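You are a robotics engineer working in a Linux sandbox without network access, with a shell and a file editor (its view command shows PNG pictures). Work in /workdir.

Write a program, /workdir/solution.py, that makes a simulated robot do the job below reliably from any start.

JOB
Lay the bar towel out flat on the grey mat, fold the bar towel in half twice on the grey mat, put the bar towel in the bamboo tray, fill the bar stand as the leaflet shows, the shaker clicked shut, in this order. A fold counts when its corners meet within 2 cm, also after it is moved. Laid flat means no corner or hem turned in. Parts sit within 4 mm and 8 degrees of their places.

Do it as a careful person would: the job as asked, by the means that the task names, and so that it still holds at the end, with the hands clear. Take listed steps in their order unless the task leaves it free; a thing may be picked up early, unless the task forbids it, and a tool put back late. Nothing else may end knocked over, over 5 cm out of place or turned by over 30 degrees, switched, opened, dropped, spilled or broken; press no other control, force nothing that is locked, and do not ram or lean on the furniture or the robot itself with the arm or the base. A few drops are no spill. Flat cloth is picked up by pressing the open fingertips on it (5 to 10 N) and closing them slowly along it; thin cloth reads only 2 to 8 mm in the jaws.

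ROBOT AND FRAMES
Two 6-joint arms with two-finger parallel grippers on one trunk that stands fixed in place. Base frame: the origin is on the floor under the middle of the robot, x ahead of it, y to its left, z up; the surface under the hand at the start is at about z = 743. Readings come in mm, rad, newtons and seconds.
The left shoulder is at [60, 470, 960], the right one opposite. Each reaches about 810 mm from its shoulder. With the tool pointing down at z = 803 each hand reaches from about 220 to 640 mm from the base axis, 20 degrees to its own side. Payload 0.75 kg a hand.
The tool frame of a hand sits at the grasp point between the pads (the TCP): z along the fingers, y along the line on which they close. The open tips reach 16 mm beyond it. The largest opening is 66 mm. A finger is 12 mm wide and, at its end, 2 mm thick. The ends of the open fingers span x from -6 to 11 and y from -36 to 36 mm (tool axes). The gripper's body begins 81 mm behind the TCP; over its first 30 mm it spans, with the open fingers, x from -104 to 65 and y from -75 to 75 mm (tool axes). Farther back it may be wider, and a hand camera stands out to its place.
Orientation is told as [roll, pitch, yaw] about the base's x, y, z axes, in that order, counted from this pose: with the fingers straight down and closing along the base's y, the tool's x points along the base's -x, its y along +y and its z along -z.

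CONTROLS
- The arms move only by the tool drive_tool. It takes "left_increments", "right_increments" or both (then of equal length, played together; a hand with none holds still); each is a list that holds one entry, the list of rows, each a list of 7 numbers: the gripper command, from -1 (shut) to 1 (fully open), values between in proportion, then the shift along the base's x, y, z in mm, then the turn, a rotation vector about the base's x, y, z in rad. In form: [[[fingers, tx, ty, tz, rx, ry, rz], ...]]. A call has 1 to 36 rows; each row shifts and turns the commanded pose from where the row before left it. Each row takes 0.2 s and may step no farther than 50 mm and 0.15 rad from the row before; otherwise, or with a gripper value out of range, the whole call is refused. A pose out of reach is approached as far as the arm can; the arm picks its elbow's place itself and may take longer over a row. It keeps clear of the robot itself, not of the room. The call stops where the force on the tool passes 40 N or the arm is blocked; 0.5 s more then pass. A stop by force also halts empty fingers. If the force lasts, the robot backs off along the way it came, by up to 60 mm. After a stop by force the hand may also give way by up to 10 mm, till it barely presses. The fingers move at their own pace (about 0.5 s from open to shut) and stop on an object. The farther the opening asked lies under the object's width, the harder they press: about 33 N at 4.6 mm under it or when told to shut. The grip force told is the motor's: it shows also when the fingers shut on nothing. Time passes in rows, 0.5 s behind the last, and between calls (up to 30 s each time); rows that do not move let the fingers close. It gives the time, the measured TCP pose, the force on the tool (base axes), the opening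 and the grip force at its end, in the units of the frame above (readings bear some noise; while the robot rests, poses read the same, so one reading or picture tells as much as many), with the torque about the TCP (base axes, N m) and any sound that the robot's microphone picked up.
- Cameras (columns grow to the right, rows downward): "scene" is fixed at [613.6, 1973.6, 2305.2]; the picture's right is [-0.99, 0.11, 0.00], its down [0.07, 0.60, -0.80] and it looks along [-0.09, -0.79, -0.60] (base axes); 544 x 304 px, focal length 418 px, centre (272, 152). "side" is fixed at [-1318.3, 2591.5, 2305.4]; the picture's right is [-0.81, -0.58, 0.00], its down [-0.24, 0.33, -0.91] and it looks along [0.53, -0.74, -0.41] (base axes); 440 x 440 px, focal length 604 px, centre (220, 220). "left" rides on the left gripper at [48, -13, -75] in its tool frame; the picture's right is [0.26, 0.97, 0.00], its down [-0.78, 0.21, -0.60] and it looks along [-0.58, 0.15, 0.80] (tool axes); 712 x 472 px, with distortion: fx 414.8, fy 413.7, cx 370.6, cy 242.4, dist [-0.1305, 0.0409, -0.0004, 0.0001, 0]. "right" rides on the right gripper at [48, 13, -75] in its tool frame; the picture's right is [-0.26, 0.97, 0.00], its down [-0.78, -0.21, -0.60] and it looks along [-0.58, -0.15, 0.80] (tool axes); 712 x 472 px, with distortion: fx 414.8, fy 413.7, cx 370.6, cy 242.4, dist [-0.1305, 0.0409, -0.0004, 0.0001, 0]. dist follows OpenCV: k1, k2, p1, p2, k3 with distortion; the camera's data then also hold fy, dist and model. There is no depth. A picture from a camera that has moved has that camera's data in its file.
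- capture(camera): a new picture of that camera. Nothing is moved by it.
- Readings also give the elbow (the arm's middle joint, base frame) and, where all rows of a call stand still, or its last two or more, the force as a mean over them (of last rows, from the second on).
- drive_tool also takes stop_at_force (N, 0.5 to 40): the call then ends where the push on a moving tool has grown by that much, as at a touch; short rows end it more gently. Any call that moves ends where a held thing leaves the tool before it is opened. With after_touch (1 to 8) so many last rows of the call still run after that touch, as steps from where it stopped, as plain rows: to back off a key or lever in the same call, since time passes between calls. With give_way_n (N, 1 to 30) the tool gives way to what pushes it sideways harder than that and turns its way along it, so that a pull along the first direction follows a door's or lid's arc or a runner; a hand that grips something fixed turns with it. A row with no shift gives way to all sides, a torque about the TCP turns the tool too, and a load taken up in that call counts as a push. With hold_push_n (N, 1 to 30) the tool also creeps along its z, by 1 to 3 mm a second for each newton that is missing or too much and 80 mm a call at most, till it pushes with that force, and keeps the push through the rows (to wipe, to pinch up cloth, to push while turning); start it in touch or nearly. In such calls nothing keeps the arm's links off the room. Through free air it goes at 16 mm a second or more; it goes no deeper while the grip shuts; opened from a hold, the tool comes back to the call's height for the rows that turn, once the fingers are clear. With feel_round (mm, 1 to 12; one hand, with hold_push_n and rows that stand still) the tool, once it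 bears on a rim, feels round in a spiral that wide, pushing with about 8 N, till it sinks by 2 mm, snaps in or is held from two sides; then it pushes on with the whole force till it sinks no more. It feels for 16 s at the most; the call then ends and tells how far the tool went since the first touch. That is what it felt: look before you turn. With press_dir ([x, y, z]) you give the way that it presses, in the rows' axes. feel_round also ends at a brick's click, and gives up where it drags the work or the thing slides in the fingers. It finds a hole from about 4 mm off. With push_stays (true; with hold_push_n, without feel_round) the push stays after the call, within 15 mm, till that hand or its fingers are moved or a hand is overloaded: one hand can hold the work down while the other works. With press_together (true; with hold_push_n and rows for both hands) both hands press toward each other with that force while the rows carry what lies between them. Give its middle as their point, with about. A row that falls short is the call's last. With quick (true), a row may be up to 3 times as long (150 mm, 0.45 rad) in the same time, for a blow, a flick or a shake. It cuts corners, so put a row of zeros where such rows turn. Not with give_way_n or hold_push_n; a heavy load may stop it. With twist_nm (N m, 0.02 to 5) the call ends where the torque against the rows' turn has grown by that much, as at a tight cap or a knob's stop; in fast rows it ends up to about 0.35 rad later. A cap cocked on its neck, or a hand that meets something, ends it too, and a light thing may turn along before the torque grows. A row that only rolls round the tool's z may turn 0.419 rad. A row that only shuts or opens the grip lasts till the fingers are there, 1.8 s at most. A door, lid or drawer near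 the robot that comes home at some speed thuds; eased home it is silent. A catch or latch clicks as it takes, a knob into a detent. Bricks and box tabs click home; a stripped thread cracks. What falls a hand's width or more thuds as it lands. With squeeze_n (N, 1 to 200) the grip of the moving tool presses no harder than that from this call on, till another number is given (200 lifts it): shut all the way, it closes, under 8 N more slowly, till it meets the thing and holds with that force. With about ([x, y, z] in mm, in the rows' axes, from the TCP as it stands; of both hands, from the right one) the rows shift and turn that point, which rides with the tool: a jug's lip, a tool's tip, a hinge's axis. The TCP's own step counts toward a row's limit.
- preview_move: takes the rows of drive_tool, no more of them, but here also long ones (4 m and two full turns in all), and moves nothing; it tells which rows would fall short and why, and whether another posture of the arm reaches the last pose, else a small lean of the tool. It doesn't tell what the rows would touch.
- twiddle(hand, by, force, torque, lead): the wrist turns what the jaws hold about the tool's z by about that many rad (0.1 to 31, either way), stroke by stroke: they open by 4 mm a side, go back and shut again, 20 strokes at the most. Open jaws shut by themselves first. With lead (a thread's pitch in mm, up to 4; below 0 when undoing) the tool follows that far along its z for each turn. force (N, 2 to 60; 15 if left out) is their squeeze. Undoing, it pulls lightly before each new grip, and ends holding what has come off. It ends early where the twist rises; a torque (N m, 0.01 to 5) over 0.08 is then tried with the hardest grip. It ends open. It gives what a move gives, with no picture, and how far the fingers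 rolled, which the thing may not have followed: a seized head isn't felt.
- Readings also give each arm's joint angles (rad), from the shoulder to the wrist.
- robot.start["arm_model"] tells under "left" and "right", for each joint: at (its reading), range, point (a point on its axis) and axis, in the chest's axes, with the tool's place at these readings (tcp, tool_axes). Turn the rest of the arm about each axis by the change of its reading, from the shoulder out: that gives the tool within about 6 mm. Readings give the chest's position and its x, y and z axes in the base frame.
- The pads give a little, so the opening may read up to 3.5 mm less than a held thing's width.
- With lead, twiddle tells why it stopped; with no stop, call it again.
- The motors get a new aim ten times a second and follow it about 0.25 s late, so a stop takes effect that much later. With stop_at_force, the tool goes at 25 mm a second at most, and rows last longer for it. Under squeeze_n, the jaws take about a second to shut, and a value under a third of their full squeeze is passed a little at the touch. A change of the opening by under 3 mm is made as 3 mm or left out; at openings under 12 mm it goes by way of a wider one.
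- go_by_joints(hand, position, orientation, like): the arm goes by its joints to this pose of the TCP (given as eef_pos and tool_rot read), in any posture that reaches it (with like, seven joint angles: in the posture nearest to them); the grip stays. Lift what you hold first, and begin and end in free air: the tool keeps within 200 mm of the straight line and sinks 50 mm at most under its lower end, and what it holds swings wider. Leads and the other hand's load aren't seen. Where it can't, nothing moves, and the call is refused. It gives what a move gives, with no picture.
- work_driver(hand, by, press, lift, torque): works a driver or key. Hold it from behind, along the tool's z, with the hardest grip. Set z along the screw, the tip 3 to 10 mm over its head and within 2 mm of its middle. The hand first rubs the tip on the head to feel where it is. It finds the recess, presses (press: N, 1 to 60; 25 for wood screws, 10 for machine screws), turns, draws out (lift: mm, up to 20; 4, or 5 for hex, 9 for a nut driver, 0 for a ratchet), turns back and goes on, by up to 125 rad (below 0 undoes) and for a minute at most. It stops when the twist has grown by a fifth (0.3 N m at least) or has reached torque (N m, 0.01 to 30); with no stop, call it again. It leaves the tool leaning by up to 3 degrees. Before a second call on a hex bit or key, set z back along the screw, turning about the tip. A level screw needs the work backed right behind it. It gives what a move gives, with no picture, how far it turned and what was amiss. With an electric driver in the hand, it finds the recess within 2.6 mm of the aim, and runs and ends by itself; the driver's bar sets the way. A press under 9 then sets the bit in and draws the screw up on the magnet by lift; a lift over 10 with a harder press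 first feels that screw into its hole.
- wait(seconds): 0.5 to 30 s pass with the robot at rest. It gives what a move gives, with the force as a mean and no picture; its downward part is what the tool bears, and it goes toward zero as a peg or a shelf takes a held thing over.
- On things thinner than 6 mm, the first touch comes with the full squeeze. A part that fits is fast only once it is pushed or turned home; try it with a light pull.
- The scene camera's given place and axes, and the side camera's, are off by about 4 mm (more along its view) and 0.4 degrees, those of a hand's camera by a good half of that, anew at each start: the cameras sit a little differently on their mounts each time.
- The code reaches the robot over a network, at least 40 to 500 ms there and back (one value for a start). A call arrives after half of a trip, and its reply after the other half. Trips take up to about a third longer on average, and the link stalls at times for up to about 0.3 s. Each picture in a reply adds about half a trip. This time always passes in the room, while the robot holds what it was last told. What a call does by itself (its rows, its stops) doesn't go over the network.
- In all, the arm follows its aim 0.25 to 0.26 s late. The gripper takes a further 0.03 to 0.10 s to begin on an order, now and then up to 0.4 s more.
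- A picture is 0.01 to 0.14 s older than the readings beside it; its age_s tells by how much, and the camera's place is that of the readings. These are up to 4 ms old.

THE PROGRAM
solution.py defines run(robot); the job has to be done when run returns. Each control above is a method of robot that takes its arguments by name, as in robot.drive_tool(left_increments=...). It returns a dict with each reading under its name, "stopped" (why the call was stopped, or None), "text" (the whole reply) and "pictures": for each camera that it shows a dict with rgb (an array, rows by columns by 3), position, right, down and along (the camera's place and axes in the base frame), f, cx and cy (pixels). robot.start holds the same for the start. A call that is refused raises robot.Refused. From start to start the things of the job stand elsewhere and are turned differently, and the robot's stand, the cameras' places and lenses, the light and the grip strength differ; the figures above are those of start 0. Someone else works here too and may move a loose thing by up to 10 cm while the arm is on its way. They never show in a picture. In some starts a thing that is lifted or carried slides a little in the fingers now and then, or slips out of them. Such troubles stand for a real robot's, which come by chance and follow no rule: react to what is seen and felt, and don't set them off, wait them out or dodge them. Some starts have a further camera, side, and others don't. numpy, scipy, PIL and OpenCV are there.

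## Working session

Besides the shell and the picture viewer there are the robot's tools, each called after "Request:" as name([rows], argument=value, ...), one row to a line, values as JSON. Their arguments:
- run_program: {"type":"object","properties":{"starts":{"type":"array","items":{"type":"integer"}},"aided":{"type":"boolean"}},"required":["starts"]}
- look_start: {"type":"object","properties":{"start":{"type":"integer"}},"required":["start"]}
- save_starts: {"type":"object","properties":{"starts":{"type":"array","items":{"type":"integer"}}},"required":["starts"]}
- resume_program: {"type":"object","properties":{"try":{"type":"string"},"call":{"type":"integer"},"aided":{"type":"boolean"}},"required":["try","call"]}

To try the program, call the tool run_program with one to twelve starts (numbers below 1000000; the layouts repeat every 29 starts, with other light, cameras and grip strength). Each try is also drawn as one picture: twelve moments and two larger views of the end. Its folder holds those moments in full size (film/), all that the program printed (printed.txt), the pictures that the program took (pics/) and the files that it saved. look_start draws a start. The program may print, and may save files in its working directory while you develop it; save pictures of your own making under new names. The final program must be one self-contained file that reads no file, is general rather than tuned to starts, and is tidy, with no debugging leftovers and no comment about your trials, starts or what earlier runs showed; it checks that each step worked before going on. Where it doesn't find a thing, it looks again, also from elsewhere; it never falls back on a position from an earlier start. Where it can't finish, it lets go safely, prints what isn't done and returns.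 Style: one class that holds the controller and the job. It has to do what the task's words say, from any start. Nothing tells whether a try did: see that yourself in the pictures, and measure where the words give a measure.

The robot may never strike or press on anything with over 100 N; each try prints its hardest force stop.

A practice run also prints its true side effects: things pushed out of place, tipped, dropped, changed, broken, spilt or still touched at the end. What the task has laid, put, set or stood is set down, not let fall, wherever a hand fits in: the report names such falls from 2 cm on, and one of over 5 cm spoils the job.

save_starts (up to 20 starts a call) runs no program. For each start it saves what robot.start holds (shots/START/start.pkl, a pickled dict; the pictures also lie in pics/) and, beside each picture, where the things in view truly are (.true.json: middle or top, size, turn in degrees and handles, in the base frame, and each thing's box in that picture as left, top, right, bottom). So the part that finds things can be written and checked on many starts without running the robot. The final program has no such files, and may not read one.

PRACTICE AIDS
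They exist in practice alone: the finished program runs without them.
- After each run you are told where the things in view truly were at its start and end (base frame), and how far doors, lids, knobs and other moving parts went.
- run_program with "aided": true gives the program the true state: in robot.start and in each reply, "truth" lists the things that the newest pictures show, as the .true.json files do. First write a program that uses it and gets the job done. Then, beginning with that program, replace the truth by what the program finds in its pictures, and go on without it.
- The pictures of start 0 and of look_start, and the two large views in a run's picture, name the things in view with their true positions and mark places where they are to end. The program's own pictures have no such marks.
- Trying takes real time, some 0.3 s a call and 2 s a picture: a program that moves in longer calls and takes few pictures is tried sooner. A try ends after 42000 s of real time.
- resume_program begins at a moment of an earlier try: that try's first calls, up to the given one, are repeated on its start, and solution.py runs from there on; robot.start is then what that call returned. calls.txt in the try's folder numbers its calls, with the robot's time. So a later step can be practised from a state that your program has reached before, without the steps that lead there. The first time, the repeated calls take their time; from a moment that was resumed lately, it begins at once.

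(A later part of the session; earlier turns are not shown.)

```bash
cd /workdir && cat src/40_towel.py
```

```text
    # ------------------------------------------------------------------ handling cloth

    def ground(self, point):
        """Height of cloth that lies at a place."""
        if (np.abs((point - self.tray[0]) @ self.tray[1])[:2] < TRAY_HALF).all():
            return TRAY_Z + 4
        return CLOTH_Z if (np.abs(point - self.mat)[:2] < MAT_HALF + 10).all() else TABLE_Z + 1

    def first_clear(self, hand, choices, rises, opening=FULL_OPENING):
        """The first of several lists of poses that is in reach, also some way up and down, and has room."""
        shape = np.r_[hand_shape(opening), TIP + np.outer(np.linspace(-0.5, 0.5, 15), [0, opening, 0])]
        best, most = None, -np.inf
        for poses in choices:
            if all(self.in_reach(hand, pose, rises) for pose in poses):
                room = min(self.room(placed(pose, shape)) for pose in poses)
                if room > 12:
                    return poses
                if room > most + 1:
                    best, most = poses, room
        if most < 0:
            raise Trouble(f"the {hand} hand cannot get at the towel")
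        return best

    def touch_pose(self, hand, point, heading, opening=PLEAT):
        """Both fingertips level at a point, closing across heading or nearly so."""
        choices = sorted((2 * abs(skew) + 0.7 * abs(lean) + 1.5 * back, heading + skew + np.pi * back, lean)
                         for skew in np.linspace(-0.6, 0.6, 7) for lean in np.linspace(-0.5, 0.7, 25) for back in (0, 1))
        return self.first_clear(hand, ([(point - attitude(way, lean) @ lowest_tip(lean), attitude(way, lean))]
                                       for _, way, lean in choices), (-10, 70), opening)[0]

    def facing(self, hand, tip, roll=0.0):
        """A pose that faces the other hand with the fingertips at a point, tipped as far as need be."""
        axis = unit([-SIDE[hand], -np.clip((tip[2] - CLOTH_Z - 20) / 40, 0, 2), 0])
        rotations = [turn(tilt * axis) @ turn([0, -roll, 0]) @ attitude(-SIDE[hand] * np.pi / 2, 0.1)
                     for tilt in sorted(np.arange(-0.4, 1.5, 0.05), key=abs)]
        return self.first_clear(hand, [[(tip - rotation @ TIP, rotation)] for rotation in rotations], (-5, 12))[0]

    def pair(self, middle, half, roll=0.0):
        return {hand: self.facing(hand, middle + [0, SIDE[hand] * half, 0], roll) for hand in HANDS}

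    def span(self):
        return norm(self.tip("left") - self.tip("right"))

    def has_cloth(self, hand):
        return self.opening[hand] == 0 and self.gap(hand) >= CLOTH_GAP

    def check_hold(self, hands):
        if self.now["stopped"]:
            self.set_fingers(hands, 0, 1)
        for hand in hands:
            if not self.has_cloth(hand):
                raise Trouble(f"the towel is not in the {hand} hand")

    def come_down(self, goals, opening):
        """Bring the fingertips from above to just over the cloth."""
        self.opening.update({hand: opening for hand in goals})
        self.swing({hand: raised(pose, 70) for hand, pose in goals.items()})
        for rise in (14, 4):
            self.glide({hand: [raised(pose, rise)] for hand, pose in goals.items()}, 30)

    def rise(self, hands, height):
        """Raise hands, and more if their command lay so deep under what they pressed on that they stayed there."""
        before, count = {hand: self.tip(hand)[2] for hand in hands}, int(height / 20) + 1
        for _ in range(3):
            self.drive(dict.fromkeys(hands, np.tile([0, 0, height / count, 0, 0, 0], (count, 1))))
            hands = [hand for hand in hands if self.tip(hand)[2] < before[hand] + 4]
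            if not hands:
                return

    def close_on_cloth(self, hands, rows, openings):
        """Press the fingertips down, close them slowly along the cloth and lift it a little.

        Cloth that shifts between the pads may end the call early; the fingers then go on from where they are.
        """
        for _ in range(5):
            if not self.drive(dict.fromkeys(hands, rows), dict.fromkeys(hands, openings), **pressing(PINCH_FORCE)):
                break
            gap = min(map(self.gap, hands))
            rows, openings = np.r_[np.zeros((3, 6)), rows[openings < gap - 2]], np.r_[[gap] * 3, openings[openings < gap - 2]]
            openings[-1] = 0
        self.rise(hands, 30)
        self.say('pinch', {h: self.gap(h) for h in hands})  #DBG

    def pinch(self, goals, opening=PLEAT):
        """Gather a pleat of the uppermost layer."""
        self.come_down(goals, opening)
        ramp = np.r_[[opening] * 4, np.arange(opening - 4, 31, -4), 26, 20, 12, 0, 0]
        self.close_on_cloth(list(goals), np.zeros((len(ramp), 6)), ramp)

    def take_edge(self, hand, point, along, inward, thickness, opening, nudge=0.0):
        """Grip cloth by an edge: one finger holds it down at a point, while the other closes in and scrapes it up.

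        A nudge inward first makes the back of a fold rear up. Tells whether the hand has all layers.
        """
        openings = slow_closing(opening)
        choices = sorted((abs(lean) + 4 * abs(skew), skew, lean)
                         for skew in np.linspace(-0.3, 0.3, 5) for lean in np.linspace(-0.5, 0.9, 29))
        path = self.first_clear(hand, (
            [edge_pose(point, turn(skew * UP) @ inward, attitude(bearing(along) + skew, lean), thickness, width)
             for width in openings] for _, skew, lean in choices), (-10, 70), opening - 10)
        self.come_down({hand: path[0]}, opening)
        rows = increments(path)
        if nudge:
            rows = np.r_[rows[:5], np.tile(np.r_[nudge / 3 * inward, 0, 0, 0], (3, 1)), rows[4:]]
            openings = np.r_[[opening] * 4, openings]
        self.close_on_cloth([hand], rows, openings[1:])
        if self.gap(hand) > 0.22 * thickness:
            return True
        self.let_go([hand])
        return False

    def carry(self, stations, step=30.0):
        """Lead the hands that hold the towel through a list of poses by hand."""
        stopped = self.glide({hand: [poses[hand] for poses in stations] for hand in stations[0]}, step)
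        self.check_hold(stations[0])
        if stopped:
            raise Trouble("the hands were stopped while they carried the towel")

    def tauten(self, middle, half):
        """Lift the towel to a place and part the hands, but not against taut cloth. Tells half of their distance."""
        self.carry([self.pair(middle, min(self.span() / 2, half) - 12)])
        stopped = self.glide({hand: [pose] for hand, pose in self.pair(middle, half).items()}, stop_at_force=18)
        self.check_hold(HANDS)
        self.say('taut', self.span(), 2 * half, bool(stopped), self.force('left'), self.force('right'))  #DBG
        return min(half, self.span() / 2 + (0 if stopped else 4))

    def let_go(self, hands):
        """Open the fingers, but wide only once they have left the cloth."""
        if self.has_cloth("right"):
            self.last_grip = at_height(self.tip("right"), CLOTH_Z)
        self.set_fingers(hands, 20, 2)
        rows = np.tile([0, 0, 14, 0, 0, 0], (5, 1))
        self.drive(dict.fromkeys(hands, rows), dict.fromkeys(hands, [20, 20, 24, 45, FULL_OPENING]))

    def leave_towel(self):
        """Lower the towel onto the table if a hand still has it, let go, and bring both hands to rest."""
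        keeper = max(filter(self.has_cloth, HANDS[::-1]), key=lambda hand: min(self.gap(hand), 1.2), default=None)
        for hand in sorted(HANDS, key=lambda hand: hand == keeper):
            if hand == keeper:
                with suppress(Trouble):
                    if self.tip(hand)[2] > CLOTH_Z + 130:
                        self.trail(hand)
                    position, rotation = self.pose(hand)
                    self.glide({hand: [self.aloft(hand, at_height(position, min(position[2], TRAY_RIM_Z + 30)), rotation)]})
            if self.opening[hand] < FULL_OPENING or self.tip(hand)[2] < CLOTH_Z + 50:
                self.let_go([hand])
            self.swing({hand: self.resting_pose(hand)})

    # ------------------------------------------------------------------ spreading the towel

    def take_corner(self, hand, corner):
        """Take a flat corner by the edge of its long hem, which leaves no pleat. Tells whether the hand has it."""
        self.inset[hand] = HEM_INSET
        with suppress(Trouble):
            for _ in range(3):
                corner = self.inspect_corner(hand, corner["point"])
                self.say('take', hand, round(corner['score'], 2))  #DBG
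                if corner["score"] < FLAT_CORNER - 0.25:
                    break
                point = corner["point"] + HEM_INSET * corner["long"] + HEM_BITE * corner["short"]
                if self.take_edge(hand, point, corner["long"], corner["short"], 2.0, HEM_BITE + 11):
                    return True
        return False

    def take_side(self, hand, towel, corner, axis, inset, bite, *grip):
        """Take the lying towel by a side that runs along one of its axes, at some distance from a corner (two signs)."""
        sides = -towel["axes"].T[:2] * np.array(corner)[:, None]
        along, inward = sides[axis], sides[1 - axis]
        for _ in range(3):
            edge = self.find_edge(hand, towel["middle"] - towel["size"] / 2 @ sides, along, inward, inset)
            if self.take_edge(hand, edge + bite * inward, along, inward, *grip):
                return
        raise Trouble(f"the {hand} hand does not get hold of the towel")

    def take_any_corner(self, hand, view):
        """Pick the towel up by what looks most like a corner; after a vain try, by its far end. Tells if it is in reach.

        Where several corners may lie on each other, both fingers come down on the uppermost one.
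        """
        fresh = self.folded or self.last_grip is None
        origin, scale = (view["middle"], 400) if fresh else (self.last_grip, 30)
        if self.folded:
            origin, scale = view["middle"] - [70, 90, 0], 100

        def merit(corner):
            return corner["score"] + norm(corner["point"] - origin) / scale + self.dice.uniform(0, 0.1)

        middle = {"point": view["middle"], "inward": -compass(self.outward(hand, view["middle"])), "score": 1}
        for corner in sorted(view["corners"], key=merit, reverse=True) + [middle]:
            run, aside, _ = ((view["outline"] - corner["point"]) @ turn(bearing(corner["point"] - origin) * UP)).T
            if self.folded or not fresh and np.ptp(aside[run > -15]) > 55:
                depth, opening = 46, 48
            else:
                depth, opening = 42 if fresh and corner["score"] < FLAT_CORNER else 30, FULL_OPENING
            point = corner["point"] + depth * corner["inward"]
            try:
                pose = self.touch_pose(hand, at_height(point, self.ground(point)), bearing(corner["inward"]), opening)
            except Trouble:
                continue
            self.say('any corner', corner.get('score'), depth, corner["point"] - self.mat)  #DBG
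            self.pinch({hand: pose}, opening)
            self.check_hold([hand])
            self.folded = False
            return True
        return False

    def pick_up_towel(self):
        """Take the towel in the right hand. If it lies too far to the left for that, the left hand fetches it."""
        view = self.find_towel()
        self.swing({"left": self.resting_pose("left")})
        if not self.take_any_corner("right", view):
            self.swing({"right": self.resting_pose("right")})
            if self.take_any_corner("left", view):
                self.trail("left")
            raise Trouble("the towel is out of the right hand's reach")

    def trail(self, hand, twist=0.0, farther=0.0):
        """Let the towel hang from one hand, clear of the bar parts, and draw it over the mat till it lies stretched out."""
        x = self.towel_place()[0] - 35
        limit = min([125] + [foot[1] - np.sqrt(max((100 + 0.6 * PROFILES[name][-1, 0]) ** 2 - (foot[0] - x) ** 2, 0))
                             for name, foot in self.parts.items()])
        first, last = (-125, limit - 15) if hand == "left" else (limit, limit - 460)
        position = self.pose(hand)[0]
        rotation = attitude(SIDE[hand] * (twist - np.pi / 2))
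        self.swing({hand: self.aloft(hand, [min(position[0], 540), position[1], 1130], rotation, 25)})
        for point, step in (([x, first, 1200], 35), ([x, first + 0.72 * (last - first), 880], 30),
                            ([x, last - farther, 845 + farther], 25)):
            places = np.linspace(self.pose(hand)[0], point, 4)[1:]
            self.glide({hand: [self.aloft(hand, place, rotation, 25) for place in places]}, step)

    def hold_diagonal(self):
        """Trail the towel by a corner, and take the corner at its far end with the left hand.

        Tells whether the flap with that corner's long hem will hang on the far side (1) or on the near one (-1).
        """
        self.pick_up_towel()
        longest = 0
        for twist, farther, least in ((0.1, 0, 80), (1.3, 30, 80), (0.7, 30, 75), (-0.5, 30, 70), (2.0, 30, 55)):
            self.trail("right", twist, farther)
            self.check_hold(["right"])
            held = self.tip("right")
            view = self.see_towel(self.look_at("left", at_height(held + [0, 310, 0], CLOTH_Z), -1.4))
            end = max(view["corners"], key=lambda c: c["point"][1] + 25 * c["score"], default={"point": held, "score": 0})
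            self.say('end len', norm(end["point"] - held), 'score', end.get('score'), 'long' in end and self.open_length(view, end)); self.tw()  #DBG
            is_open = end["score"] > FLAT_CORNER - 0.1 and self.open_length(view, end) >= least
            longest = max(longest, norm(end["point"] - held))
            if longest < (1.54 if is_open else 1.36) * norm(TOWEL_HALF):
                break
            if is_open and self.take_corner("left", end):
                line = at_height(held - end["point"], 0)
                stripes = np.array([self.stripe_direction(view, end["point"] + part * line, 30) for part in (0.15, 0.45, 0.6)])
                return 1 if np.sin(2 * (bearing(stripes.T) - bearing(line))).sum() > 0 else -1
            self.swing({"left": self.resting_pose("left")})
        raise Trouble("the trailing towel does not end in an open corner")

    def lay_doubled(self, way):
        """Lay the towel down doubled along its diagonal, and free the right hand. Tells the upper flap's corner, if it shows."""
        place = np.array([400, min(self.mat[1] - 40, -50), CLOTH_Z])
        half = self.tauten(place + 310 * UP, 186)
        wipes = ((70, 240), (-50, 120), (-130, 110), (-140, 280), (-140, 230), (20, 70), (120, 32))
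        self.carry([self.pair(place + [-way * x, 0, z], half) for x, z in wipes])
        self.let_go(["right"])
        held = at_height(self.tip("left"), CLOTH_Z)
        view = self.see_towel(self.look_at("right", held + [way * 150, -270, 0], 1.3, 400))

        def merit(corner):
            hem = held - corner["point"]
            stripes = self.stripe_direction(view, corner["point"] + 0.55 * hem + 25 * corner["short"], 35)
            covered = abs(stripes @ corner["long"]) < 0.85
            return corner["score"] + unit(hem) @ corner["long"] / 2 - abs(norm(hem) - 2 * TOWEL_HALF[1] + 25) / 50 - 2 * covered

        self.say('flap', way, np.array([merit(c) for c in view["corners"]])); self.tw(); self.mark('W')  #DBG
        return max((corner for corner in view["corners"] if merit(corner) > 0), key=merit, default=None)

    def hold_long_hem(self, way):
        """Change the right hand's hold from the end of the diagonal to the end of the left hand's long hem."""
        corner = self.lay_doubled(way)
        if corner is None:
            view = self.see_towel(self.look_at("right", self.last_grip, 1.3, 330))
            self.last_grip = self.tip("left")
            if view["corners"] and self.take_any_corner("right", view):
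                corner = self.lay_doubled(-way)
        if corner is None or not self.take_corner("right", corner):
            raise Trouble("the corner of the towel's upper flap does not lie open")

    def towel_place(self):
        """Where the flat towel's middle belongs: on the mat, toward where the arms reach best and away from the bar."""
        best = [414, min([-25] + [foot[1] - 280 for foot in self.parts.values()])]
        return at_height(np.clip(best, self.mat[:2] - 18, self.mat[:2] + 14), CLOTH_Z)

    def lay_out(self):
        """Let the towel hang from a long hem and draw it onto the mat, toward the robot."""
        left, right = (self.inset[hand] for hand in HANDS)
        place = self.towel_place() + [0, (right - left) / 2, 0]
        half = self.tauten(place + [40, 0, 320], TOWEL_HALF[1] - (left + right) / 2 - 1)
        far = min(230, 665 - place[0])
        stations = ((far, 305, 0, 0), (far - 10, 265, 0, 0), (55, 160, 1, 0.1), (-45, 77, 3, 0.2), (-108, 30, 4, 0.15), (-136, 8, 4, 0.1))
        self.carry([self.pair(place + [x, 0, z], half + stretch, roll) for x, z, stretch, roll in stations], 22)
        self.say('down', self.span(), self.tip('left') - place, self.tip('right') - place, self.force('left'), self.force('right'))  #DBG
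        self.let_go(HANDS)

    def take_hem(self, towel, hems):
        """Take the laid towel by the long hem whose corners lie better, past whatever is turned in at its ends."""
        def merit(way):
            lack = max(2 * TOWEL_HALF[1] - norm(hems[way]["left"]["point"] - hems[way]["right"]["point"]), 10)
            return sum(np.clip(corner["score"], 0.2, 0.72) for corner in hems[way].values()) - lack / 100

        for way in sorted((1, -1), key=merit, reverse=True):
            try:
                for hand in HANDS:
                    self.inset[hand] = 52 if hems[way][hand]["score"] < FLAT_CORNER - 0.1 else HEM_INSET
                    self.say('hem', way, hand, self.inset[hand])  #DBG
                    self.take_side(hand, towel, (way, SIDE[hand]), 1, self.inset[hand], HEM_BITE, 2.0, HEM_BITE + 11)
                return
            except Trouble as trouble:
                self.say('Trouble:', trouble)  #DBG
                self.leave_towel()
        raise Trouble("the hands do not get hold of a long hem")

    def spread_towel(self):
        """Lay the towel out flat on the mat, however it lies now. Tells how it and its corners lie then."""
        lays = 0
        for attempt in range(SPREAD_TRIES + 1):
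            towel = self.survey_mat()
            hems = self.inspect_hems(towel) if towel and len(towel["points"]) > 2.4 * TOWEL_HALF.prod() else None
            if hems and self.lies_flat(towel, hems, min(12 + attempt, 17)):
                self.mark('flat')  #DBG
                return towel, hems
            if attempt == SPREAD_TRIES:
                break
            lays = lays + 1 if hems and lays < 5 else 0
            try:
                if lays:
                    self.take_hem(towel, hems)
                else:
                    self.hold_long_hem(self.hold_diagonal())
                self.lay_out()
                self.mark('laid')  #DBG
            except Trouble as trouble:
                self.say('Trouble:', trouble)  #DBG
                lays += 2
                self.leave_towel()
        raise Trouble("the towel does not lie flat")

    # ------------------------------------------------------------------ folding

    def fold_lengthwise(self, towel, hems):
        """Lift the flat towel by both ends of its middle line, so that its halves fall together, and lay it down.

        The right hand keeps its hold.
        """
        (across, along, _), left, right = towel["axes"].T, TOWEL_HALF[1] - 22, 27 - TOWEL_HALF[1]
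        middle = {hand: towel["middle"] + np.clip((corner["point"] - towel["middle"]) @ across - TOWEL_HALF[0], -7, 0) * across
                  for hand, corner in hems[1].items()}
        self.margins = self.stripe_margins(hems)
        self.say('margins', self.margins, [(m - towel["middle"]) @ across for m in middle.values()])  #DBG
        self.folded = True
        self.pinch({"left": self.touch_pose("left", middle["left"] + left * along, bearing(-along)),
                    "right": slanted(middle["right"] + right * along - 2 * across + 3 * UP, 0.65, np.pi / 2)})
        place = at_height([max(self.mat[0] - 38, 405), self.towel_place()[1]], CLOTH_Z)
        stations = ((10, 0, 170), (105, -SHEAR, 150), (40, -SHEAR, 105), (-20, -SHEAR, 55), (-70, -SHEAR / 2, 20), (-100, 0, 6))
        self.carry([{"left": self.facing("left", point + [0, left, 0]), "right": slanted(point + [0, right, 3], 0.65, np.pi / 2)}
                    for point in place + stations], 20)
        self.let_go(["left"])
        self.mark('f1'); self.look('right'); self.tw()  #DBG

    def slant(self, hand, tip, roll, spin=0.0, lean=0.0, yaw=0.0):
        """A slanted pose, with the fingers swung farther away from the shoulder if it takes that."""
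        return self.first_clear(hand, ([slanted(tip, roll - SIDE[hand] * more, spin, lean + ahead, yaw)]
                                       for more in np.arange(0.0, 1.5, 0.05) for ahead in (0.0, 0.1, 0.2)), (-8, 10))[0]

    def slide_to_middle(self):
        """Raise the strip's right end; while the left hand holds its back, the right one slides down to its middle."""
        low, yaw = at_height(self.tip("right"), MAT_Z), 0.3
        along = compass(yaw + np.pi / 2)
        self.carry([{"right": slanted(low + rise, 0.65, np.pi / 2, 0, part * yaw)}
                    for rise, part in (([15, 3, 46], 0.3), ([91, 23, 105], 1))], 15)
        high = self.tip("right")
        away, *grips = (self.slant("left", high + y * along + z * UP, -0.9, np.pi / 2, 0, yaw / 2)
                        for y, z in ((70, 55), (29, -3), (26, -14), (26, -25)))
        self.opening["left"] = 48
        self.swing({"left": away})
        for grip in grips:
            self.set_fingers(["left"], 48, 2)
            self.glide({"left": [grip]}, 12)
            self.set_fingers(["left"], 0, 5)
            if self.gap("left") > 1:
                break
        self.check_hold(["left"])
        self.look('right'); self.say('beside', self.gap('left'), self.tip('left') - high); self.tw()  #DBG
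        self.set_fingers(["right"], 36, 2)
        self.glide({"right": [slanted(high - 8 * along + [3, 0, -69], 0.9, np.pi / 2, 0, yaw)]}, 10)
        self.look('right'); self.say('slid', self.tip('right') - high); self.tw()  #DBG
        self.set_fingers(["right"], 0, 5)
        self.set_fingers(["left"], 30, 2)
        self.drive({"left": np.tile(np.r_[10 * along + 16 * UP, 0, 0, 0], (4, 1))})
        self.carry([{"right": slanted(low + place, 0.8, spin)} for place, spin in (([81, 2, 24], 0.9), ([75, -3, 8], 0.7))], 15)

    def square_grip(self):
        """Let the strip's end rest on the lower finger, turn the right hand square to it and grip again."""
        tip = at_height(self.tip("right"), MAT_Z + 7)
        parts, openings = np.r_[0, 0, 0, np.linspace(0, 1, 7), [1] * 7], np.r_[8, 16, 24, [30] * 7, 24, 18, 12, 6, 0, 0, 0]
        track = [self.joints("right")]
        for part, opening in zip(parts, openings):
            track.append(self.reach("right", slanted(tip, 0.8, 0.7 * (1 - part), STRIP_LEAN * part, 0, opening), track[-1]))
            if track[-1] is None:
                raise Trouble("the right hand cannot turn at the towel's end")
        self.follow({"right": track[1:]}, openings={"right": openings})
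        self.check_hold(["right"])

    def lead_edge(self, stations, lean=0.0, yaw=0.0, step=20.0):
        self.carry([{"right": self.slant("right", tip, roll, 0, lean, yaw)} for tip, roll in stations], step)

    def fold_across(self):
        """Draw the strip by its right end well into that hand's reach, and turn the end over onto the other."""
        tip = self.tip("right")
        corner, axes = self.survey_strip(tip + [0, 60, 0], 280)
        across, along, _ = (corner - tip) @ axes
        bite = 2 * TOWEL_HALF[1] - along
        self.say('held', across, bite, self.gap('right')); self.look('right'); self.tw()  #DBG
        start = at_height([tip[0] + 15, self.mat[1] - MAT_HALF[1] + 42 - TOWEL_HALF[1] + bite], CLOTH_Z + 70)
        self.lead_edge([(at_height(tip - [0, 15, 0], start[2]), 0.7), (start, 0.7)], STRIP_LEAN)
        corner, axes = self.survey_strip(start + [0, along - 150, 0], 150)
        end = corner - axes @ [across - 3.5, 25 + 0.4 * bite, 0]
        self.say('left end', end - self.mat, bearing(axes[:, 0])); self.tw()  #DBG
        arc = ((0.12, 90), (0.35, 120), (0.6, 110), (0.85, 65), (0.97, 30), (1, 16))
        self.lead_edge([(at_height(start + part * (end - start), CLOTH_Z + z), 0.55 - 1.1 * part) for part, z in arc],
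                       STRIP_LEAN, bearing(axes[:, 0]))
        self.say('flipped', self.tip('right') - end, self.gap('right')); self.look('right'); self.tw()  #DBG
        self.set_fingers(["right"], 18, 2)
        self.glide({"right": [self.slant("right", end + [0, y, z], -0.5, 0, STRIP_LEAN)
                              for y, z in ((15, 24), (35, 45), (35, 90))]}, 12)
        self.mark('f2')  #DBG
        return self.check_folds(self.survey_mat())

    def draw_into_tray(self, towel):
        """Take the folded towel by its back and draw it over the rim, with its open end trailing."""
        self.swing({"left": self.resting_pose("left")})
        self.find_tray()
        self.take_side("right", towel, (-1, -1), 0, STRIP_MIDDLE, BACK_BITE, BACK_THICK, BACK_BITE + 19, BACK_NUDGE)
        self.tw()  #DBG
        tips = placed(self.tray, np.array([[0, 90, 70], [0, -35, 45], [0, -70, 12]]))
        self.lead_edge([(tip, BACK_ROLL) for tip in (at_height(self.tip("right") - [0, 5, 0], tips[0, 2]), *tips)],
                       0, bearing(self.tray[1][:, 0]), 15)
        self.drive({"right": np.tile([0, -3, 1, 0, 0, 0], (4, 1))}, {"right": [12, 20, 28, 36]})
        self.rise(["right"], 60)
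        self.mark('tray')  #DBG
        self.find_tray()
        towel = self.check_folds(self.survey_tray())
        if (np.abs((towel["points"] - self.tray[0]) @ self.tray[1])[:, :2] > TRAY_HALF + 4).any():
            raise Trouble("the towel lies on the tray's rim")

    def put_towel_away(self):
        """Spread the towel, fold it twice and put it in the tray; if a step fails, begin anew."""
        for _ in range(TOWEL_TRIES):
            try:
                self.fold_lengthwise(*self.spread_towel())
                self.slide_to_middle()
                self.square_grip()
                return self.draw_into_tray(self.fold_across())
            except Trouble as trouble:
                self.say('Trouble (towel):', trouble)  #DBG
                reason = trouble
                self.leave_towel()
        raise reason
```

```bash
cd /workdir && cat src/30_cloth_vision.py src/90_main.py
```

```text
    # ------------------------------------------------------------------ seeing the towel

    def look_at(self, hand, target, heading, distance=450.0):
        """A picture of a place, as steeply from above as the arm allows, between its open fingers."""
        for lean in np.arange(-0.1, 0.95, 0.1):
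            pose = self.viewing_pose(hand, target, attitude(heading, lean), distance)
            if self.reach(hand, pose) is not None:
                break
        self.opening[hand] = FULL_OPENING
        self.swing({hand: pose})
        return self.look(hand)

    def see_towel(self, view):
        """Add to a view what it shows of the towel on the table: its patch of the chart and its outline's corners."""
        seen = view["seen"] = chart(view, ~self.finger_shadow[view["hand"]], CLOTH_Z) > 0.99
        view["tint"] = np.minimum(chart(view, magenta(view["rgb"]), CLOTH_Z), 0.5)
        least = np.interp(chart(view, view["rgb"][..., 1], CLOTH_Z), [140, 210], [0.33, 0.2])
        purple = grow(grow((view["tint"] > least) & seen, -1), 1)
        towel = view["towel"] = ndimage.binary_fill_holes(largest_patch(grow(grow(purple, 9), -9)))
        view.update(middle=None, corners=[])
        if towel.sum() > 1500:
            view["middle"] = chart_points(np.argwhere(towel), CLOTH_Z).mean(0)
            view["outline"] = outline(towel, CLOTH_Z)
            view["free"] = on_chart(grow(seen, -4), view["outline"]) > 0.5
            view["corners"] = list(self.outline_corners(view))
        return view

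    @staticmethod
    def outline_corners(view):
        """The towel's own corners, lying flat, score high: square, straight, with a stripe along one side."""
        points = view["outline"]
        ahead, behind = np.roll(points, -22, 0) - points, np.roll(points, 22, 0) - points
        angles = (bearing(behind.T) - bearing(ahead.T)) % (2 * np.pi)
        sharpest = (angles < 2.4) & (angles == ndimage.minimum_filter1d(angles, 31, mode="wrap"))
        for i in np.flatnonzero(sharpest & ndimage.minimum_filter1d(view["free"], 41, mode="wrap")):
            lines = [fit_line(points[(i + way * np.arange(5, 35)) % len(points)]) for way in (1, -1)]
            middles, sides, scatter = map(np.array, zip(*lines))
            point = meet(middles, sides)[0]
            point = point if norm(point - points[i]) < 6 else points[i]
            steps = np.arange(4.0, 38.0)[:, None]
            patch = on_chart(view["tint"], point + steps[:, None] * sides[0] + steps * sides[1])
            likeness, long, margin = max(
                (correlation(turned, -np.exp(-((steps.T - margin - off) / 4.5) ** 2) + 0 * steps), long, margin)
                for long, turned in enumerate((patch, patch.T)) for margin in STRIPE_MARGINS for off in (-1, 0, 1))
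            yield {"point": point, "inward": turn(angles[i] / 2 * UP) @ unit(ahead[i]), "long": sides[long],
                   "short": sides[1 - long], "margin": margin,
                   "like": likeness, "cos": sides[0] @ sides[1], "scatter": scatter,  #DBG
                   "score": likeness - abs(sides[0] @ sides[1]) / 2 - scatter.max() / 6}

    @staticmethod
    def open_length(view, corner):
        """How far from a corner, along its hems, the stripes show that the towel lies flat and uncovered."""
        for length in range(40, 100, 5):
            depth = np.arange(5.0, length - 5)
            points = corner["point"] + np.outer(depth, corner["short"]) + np.outer(length - depth, corner["long"])
            off = (depth - corner["margin"] + 25 + np.arange(-3, 4)[:, None] * length / 80) % STRIPE_PITCH - 25
            if max(correlation(on_chart(view["tint"], points), -np.exp(-(row / 4.5) ** 2)) for row in off) < 0.6:
                break
        return length

    @staticmethod
    def stripe_direction(view, around, radius):
        """The way that the towel's stripes mostly run near a point."""
        cells = np.argwhere(grow(view["towel"], -5))
        cells = tuple(cells[norm(chart_points(cells, around[2]) - around) < radius].T)
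        slope = [ndimage.gaussian_filter(view["tint"], 2, order)[cells] for order in ((1, 0), (0, 1))]
        return compass(np.angle(((slope[0] + 1j * slope[1]) ** 2).sum()) / 2 + np.pi / 2)

    def find_towel(self):
        """A view that has the towel in its middle, wherever on the table it lies."""
        for x, y, heading in ((-30, -120, 1.3), (160, -360, 0.1), (0, 100, 1.3), (-40, -400, -0.3), (220, -100, 0.7),
                              (200, -560, -0.3)):
            view = self.see_towel(self.look_at("right", self.mat + [x, y, 0], heading))
            if view["middle"] is not None:
                beside = view["middle"][1] < self.mat[1] - 270
                heading = self.outward("right", view["middle"]) if beside else 1.3
                view = self.see_towel(self.look_at("right", view["middle"], heading))
            if view["middle"] is not None:
                return view
        raise Trouble("the towel is not to be seen")

    def measure_towel(self, views):
        """How the towel lies, from two views from opposite sides: its rectangle, and how far each corner falls short."""
        one, other = views
        covered = (one["towel"] | ~one["seen"]) & (other["towel"] | ~other["seen"]) & (one["towel"] | other["towel"])
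        if covered.sum() < 3000:
            return None
        points = chart_points(np.argwhere(covered), CLOTH_Z)
        middle, axes, size = rectangle(points)
        blunt = size.sum() / 2 - ((points - middle) @ axes @ [[1, 1, -1, -1], [1, -1, 1, -1], [0, 0, 0, 0]]).max(0)
        self.say('RECT', size.round(), blunt.max().round()); self.tw()  #DBG
        return {"points": points, "middle": middle, "axes": axes, "size": size, "blunt": blunt, "views": views,
                "corner": middle + axes[:, :2] @ size / 2}

    @staticmethod
    def stripe_end(view, towel):
        """How far inside a folded towel's far side and left end the outer stripe of its top layer breaks off."""
        across, along, _ = ((towel["points"] - towel["corner"]) @ towel["axes"]).T
        points = towel["corner"] + (np.dstack(np.mgrid[-50:20, -92:23]) + [0, along[across > -50].max()]) @ towel["axes"].T[:2]
        tint, inside = on_chart(view["tint"], points), grow(on_chart(view["towel"], points) > 0.5, -2)
        white = ndimage.gaussian_filter1d(np.clip(1 - tint / np.percentile(tint, 80), 0, 1) * inside, 2, 0)
        track = [white[:, 3].argmax()] * 6
        for column in white.T[6:]:
            low = max(track[-5] - 2, 0)
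            if column[low:low + 5].max() < 0.6 * white[track[0], 3]:
                break
            track.append(low + column[low:low + 5].argmax())
        return 50 - track[-5], 92 - len(track)

    def check_fold(self, towel, size, within, margin):
        """Pass on a folded towel whose outline and top layer leave no room for corners that lie apart."""
        if towel is None or (np.abs(towel["size"] - size) > within).any() or towel["blunt"].max() > 20:
            raise Trouble("the corners of the folded towel do not meet")
        shortfall = np.mean([self.stripe_end(view, towel) for view in towel["views"]], axis=0) - [margin, 0]
        self.say('short', shortfall.round().astype(int).tolist())  #DBG
        if norm(np.maximum(shortfall, 0)) > 14.5:
            raise Trouble("the top layer of the folded towel falls short")
        return towel

    def check_folds(self, towel):
        return self.check_fold(towel, TOWEL_HALF - [2, 3], 12, self.margins[-1])

    def inspect_corner(self, hand, place):
        """Look closely at the corner of the towel's outline that lies near a place."""
        corners = self.see_towel(self.look_at(hand, place - [0, SIDE[hand] * 10, 0], -SIDE[hand] * 1.2, 260))["corners"]
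        return max((corner for corner in corners if norm(corner["point"] - place) < 70),
                   key=lambda corner: 30 * corner["score"] - norm(corner["point"] - place),
                   default={"point": place, "score": -1.0, "margin": 0.0})

    def inspect_hems(self, towel):
        """The corners of the laid towel's near (-1) and far (1) hem, by hand."""
        points = towel["points"]
        return {way: {hand: self.inspect_corner(hand, points[(points @ towel["axes"] @ [way, SIDE[hand], 0]).argmax()])
                      for hand in HANDS} for way in (-1, 1)}

    @staticmethod
    def stripe_margins(hems):
        """How far the outer stripes lie from the near (-1) and the far (1) hem."""
        vote = sum(way * max(corner["score"], 0) * (corner["margin"] - np.mean(STRIPE_MARGINS))
                   for way, hem in hems.items() for corner in hem.values())
        return dict(zip((-1, 1) if vote > 0 else (1, -1), STRIPE_MARGINS))

    def lies_flat(self, towel, hems, within):
        """Whether the hems and all four corners lie where those of the whole towel belong, square on the mat."""
        points = np.array([corner["point"] for hem in hems.values() for corner in hem.values()])
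        offsets = np.abs((points - points.mean(0)) @ towel["axes"])[:, :2] - TOWEL_HALF
        flaws = np.r_[offsets.ravel(), (towel["size"] - 2 * TOWEL_HALF) * [1.5, 1], 0.6 * towel["blunt"]]
        self.say('flat?', [round(100 * c['score']) for h in hems.values() for c in h.values()], np.abs(offsets).max().round())  #DBG
        return np.abs(flaws).max() < within and (np.abs(points - self.mat)[:, :2] < MAT_HALF + 10).all()

    def find_edge(self, hand, corner, along, inward, inset):
        """The point on a straight side of the towel at some distance from a corner of its outline, from a close look."""
        view = self.see_towel(self.look_at(hand, corner + inset / 2 * along, -SIDE[hand] * 1.25, 280))
        if view["middle"] is not None:
            points = on_level(view, project(view, view["outline"][view["free"]]), CLOTH_Z + 1) - corner
            run, depth = (points[norm(points) < 150] @ np.c_[along, inward]).T
            end = run[depth < 70].min(initial=np.inf)
            side = depth[(np.abs(run - end - max(inset, 24)) < 12) & (depth < 70)]
            if len(side) > 5:
                return corner + (end + inset) * along + np.median(side) * inward
        raise Trouble("the towel's edge is not where it should be")

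    def survey_mat(self):
        """Look at the mat from both sides. Tells how the towel lies."""
        goals = {}
        for hand in HANDS:
            for back in range(0, 160, 8):
                goals[hand] = self.mat + [-75, SIDE[hand] * (320 + back), 370 - back / 3], attitude(-SIDE[hand] * np.pi / 2)
                if self.reach(hand, goals[hand]) is not None:
                    break
        self.opening = dict.fromkeys(HANDS, FULL_OPENING)
        self.swing(goals)
        return self.measure_towel([self.see_towel(self.look(hand)) for hand in HANDS])

    def survey_strip(self, begin, length):
        """Look at the strip's left part, which begins near a point. Tells the pose of its far left corner."""
        view = self.see_towel(self.look_at("left", at_height(begin + [0, length / 2, 0], CLOTH_Z), -1.45, 220 + 0.6 * length))
        view["towel"][:, :int(begin[1] - CHART_ORIGIN[1])] = False
        self.swing({"left": self.resting_pose("left")})
        strip = self.check_fold(self.measure_towel([view, view]), [TOWEL_HALF[0] - 2, length], [12, 45], self.margins[1])
        return strip["corner"], strip["axes"]

    def see_tray(self, view):
        """The best match in a view for the tray's rim, a thin bright line on wood: its strength, middle and yaw."""
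        light = cv2.GaussianBlur(np.log(chart(view, view["rgb"][..., 1], TRAY_RIM_Z) + 15), (0, 0), 1.2)
        wood = (view["rgb"][..., 0] > 1.2 * view["rgb"][..., 2]) & ~self.finger_shadow[view["hand"]]
        layers = np.dstack([light, chart(view, wood, TRAY_RIM_Z)])[::2, ::2]
        half = np.round((TRAY_HALF + 3) / 2).astype(int)
        matches = []
        for degrees in np.arange(-90, 90, 1.5):
            warp = cv2.getRotationMatrix2D((175, 125), -degrees, 1) + [[0, 0, 25], [0, 0, 75]]
            light, wood = np.moveaxis(cv2.warpAffine(layers, warp, (400, 400)), 2, 0)
            sides = []
            for axis in (0, 1):
                ridge = light - np.maximum(np.roll(light, 3, axis), np.roll(light, -3, axis))
                line = ndimage.uniform_filter1d(np.clip(ridge / 0.1, 0, 1) * wood, 2 * half[1 - axis] - 12, 1 - axis)
                sides += [np.roll(line, way * half[axis], axis) for way in (1, -1)]
            match = np.sort(sides, axis=0)[:3].mean(0)
            row, column = np.unravel_index(match.argmax(), match.shape)
            cell = 2 * cv2.invertAffineTransform(warp) @ [column, row, 1]
            matches.append((match.max(), chart_points(cell[None, ::-1], TRAY_Z)[0], np.radians(degrees)))
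        return max(matches, key=lambda match: match[0])

    def find_tray(self):
        """Note the pose of the tray's floor, with y along its long sides."""
        for x, y, heading in ((-60, -400, -0.5), (-60, -400, 0.6), (60, -420, 0.0), (-40, -520, -0.3), (0, -280, 0.6)):
            view = self.look_at("right", self.mat + [x, y, 0], heading, 480)
            strength, middle, yaw = self.see_tray(view)
            self.say('tray', strength, middle, yaw)  #DBG
            if strength > 0.3:
                self.tray = middle, turn(yaw * UP)
                return
        raise Trouble("the bamboo tray is not to be seen")

    def survey_tray(self):
        return self.measure_towel([self.see_towel(self.look_at("right", self.tray[0], heading, 330)) for heading in (-1.5, 1.5)])

    # ------------------------------------------------------------------ the job

    def clear_hands(self):
        self.set_fingers(HANDS, FULL_OPENING, 3)
        self.clear_hand()
        self.swing({hand: self.resting_pose(hand) for hand in HANDS})

    def work(self):
        undone = {"the towel is not folded and in the tray": self.put_towel_away,
                  "the bar stand is not filled": self.fill_stand}
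        try:
            self.calibrate()
            self.survey_bar()
            self.find_tray()
            for message, step in list(undone.items()):
                step()
                del undone[message]
        except (Trouble, self.robot.Refused) as trouble:
            print(f"Not done: {', and '.join(undone)}, because {trouble}.")
        self.clear_hands()


def run(robot):
    Bartender(robot).work()
```

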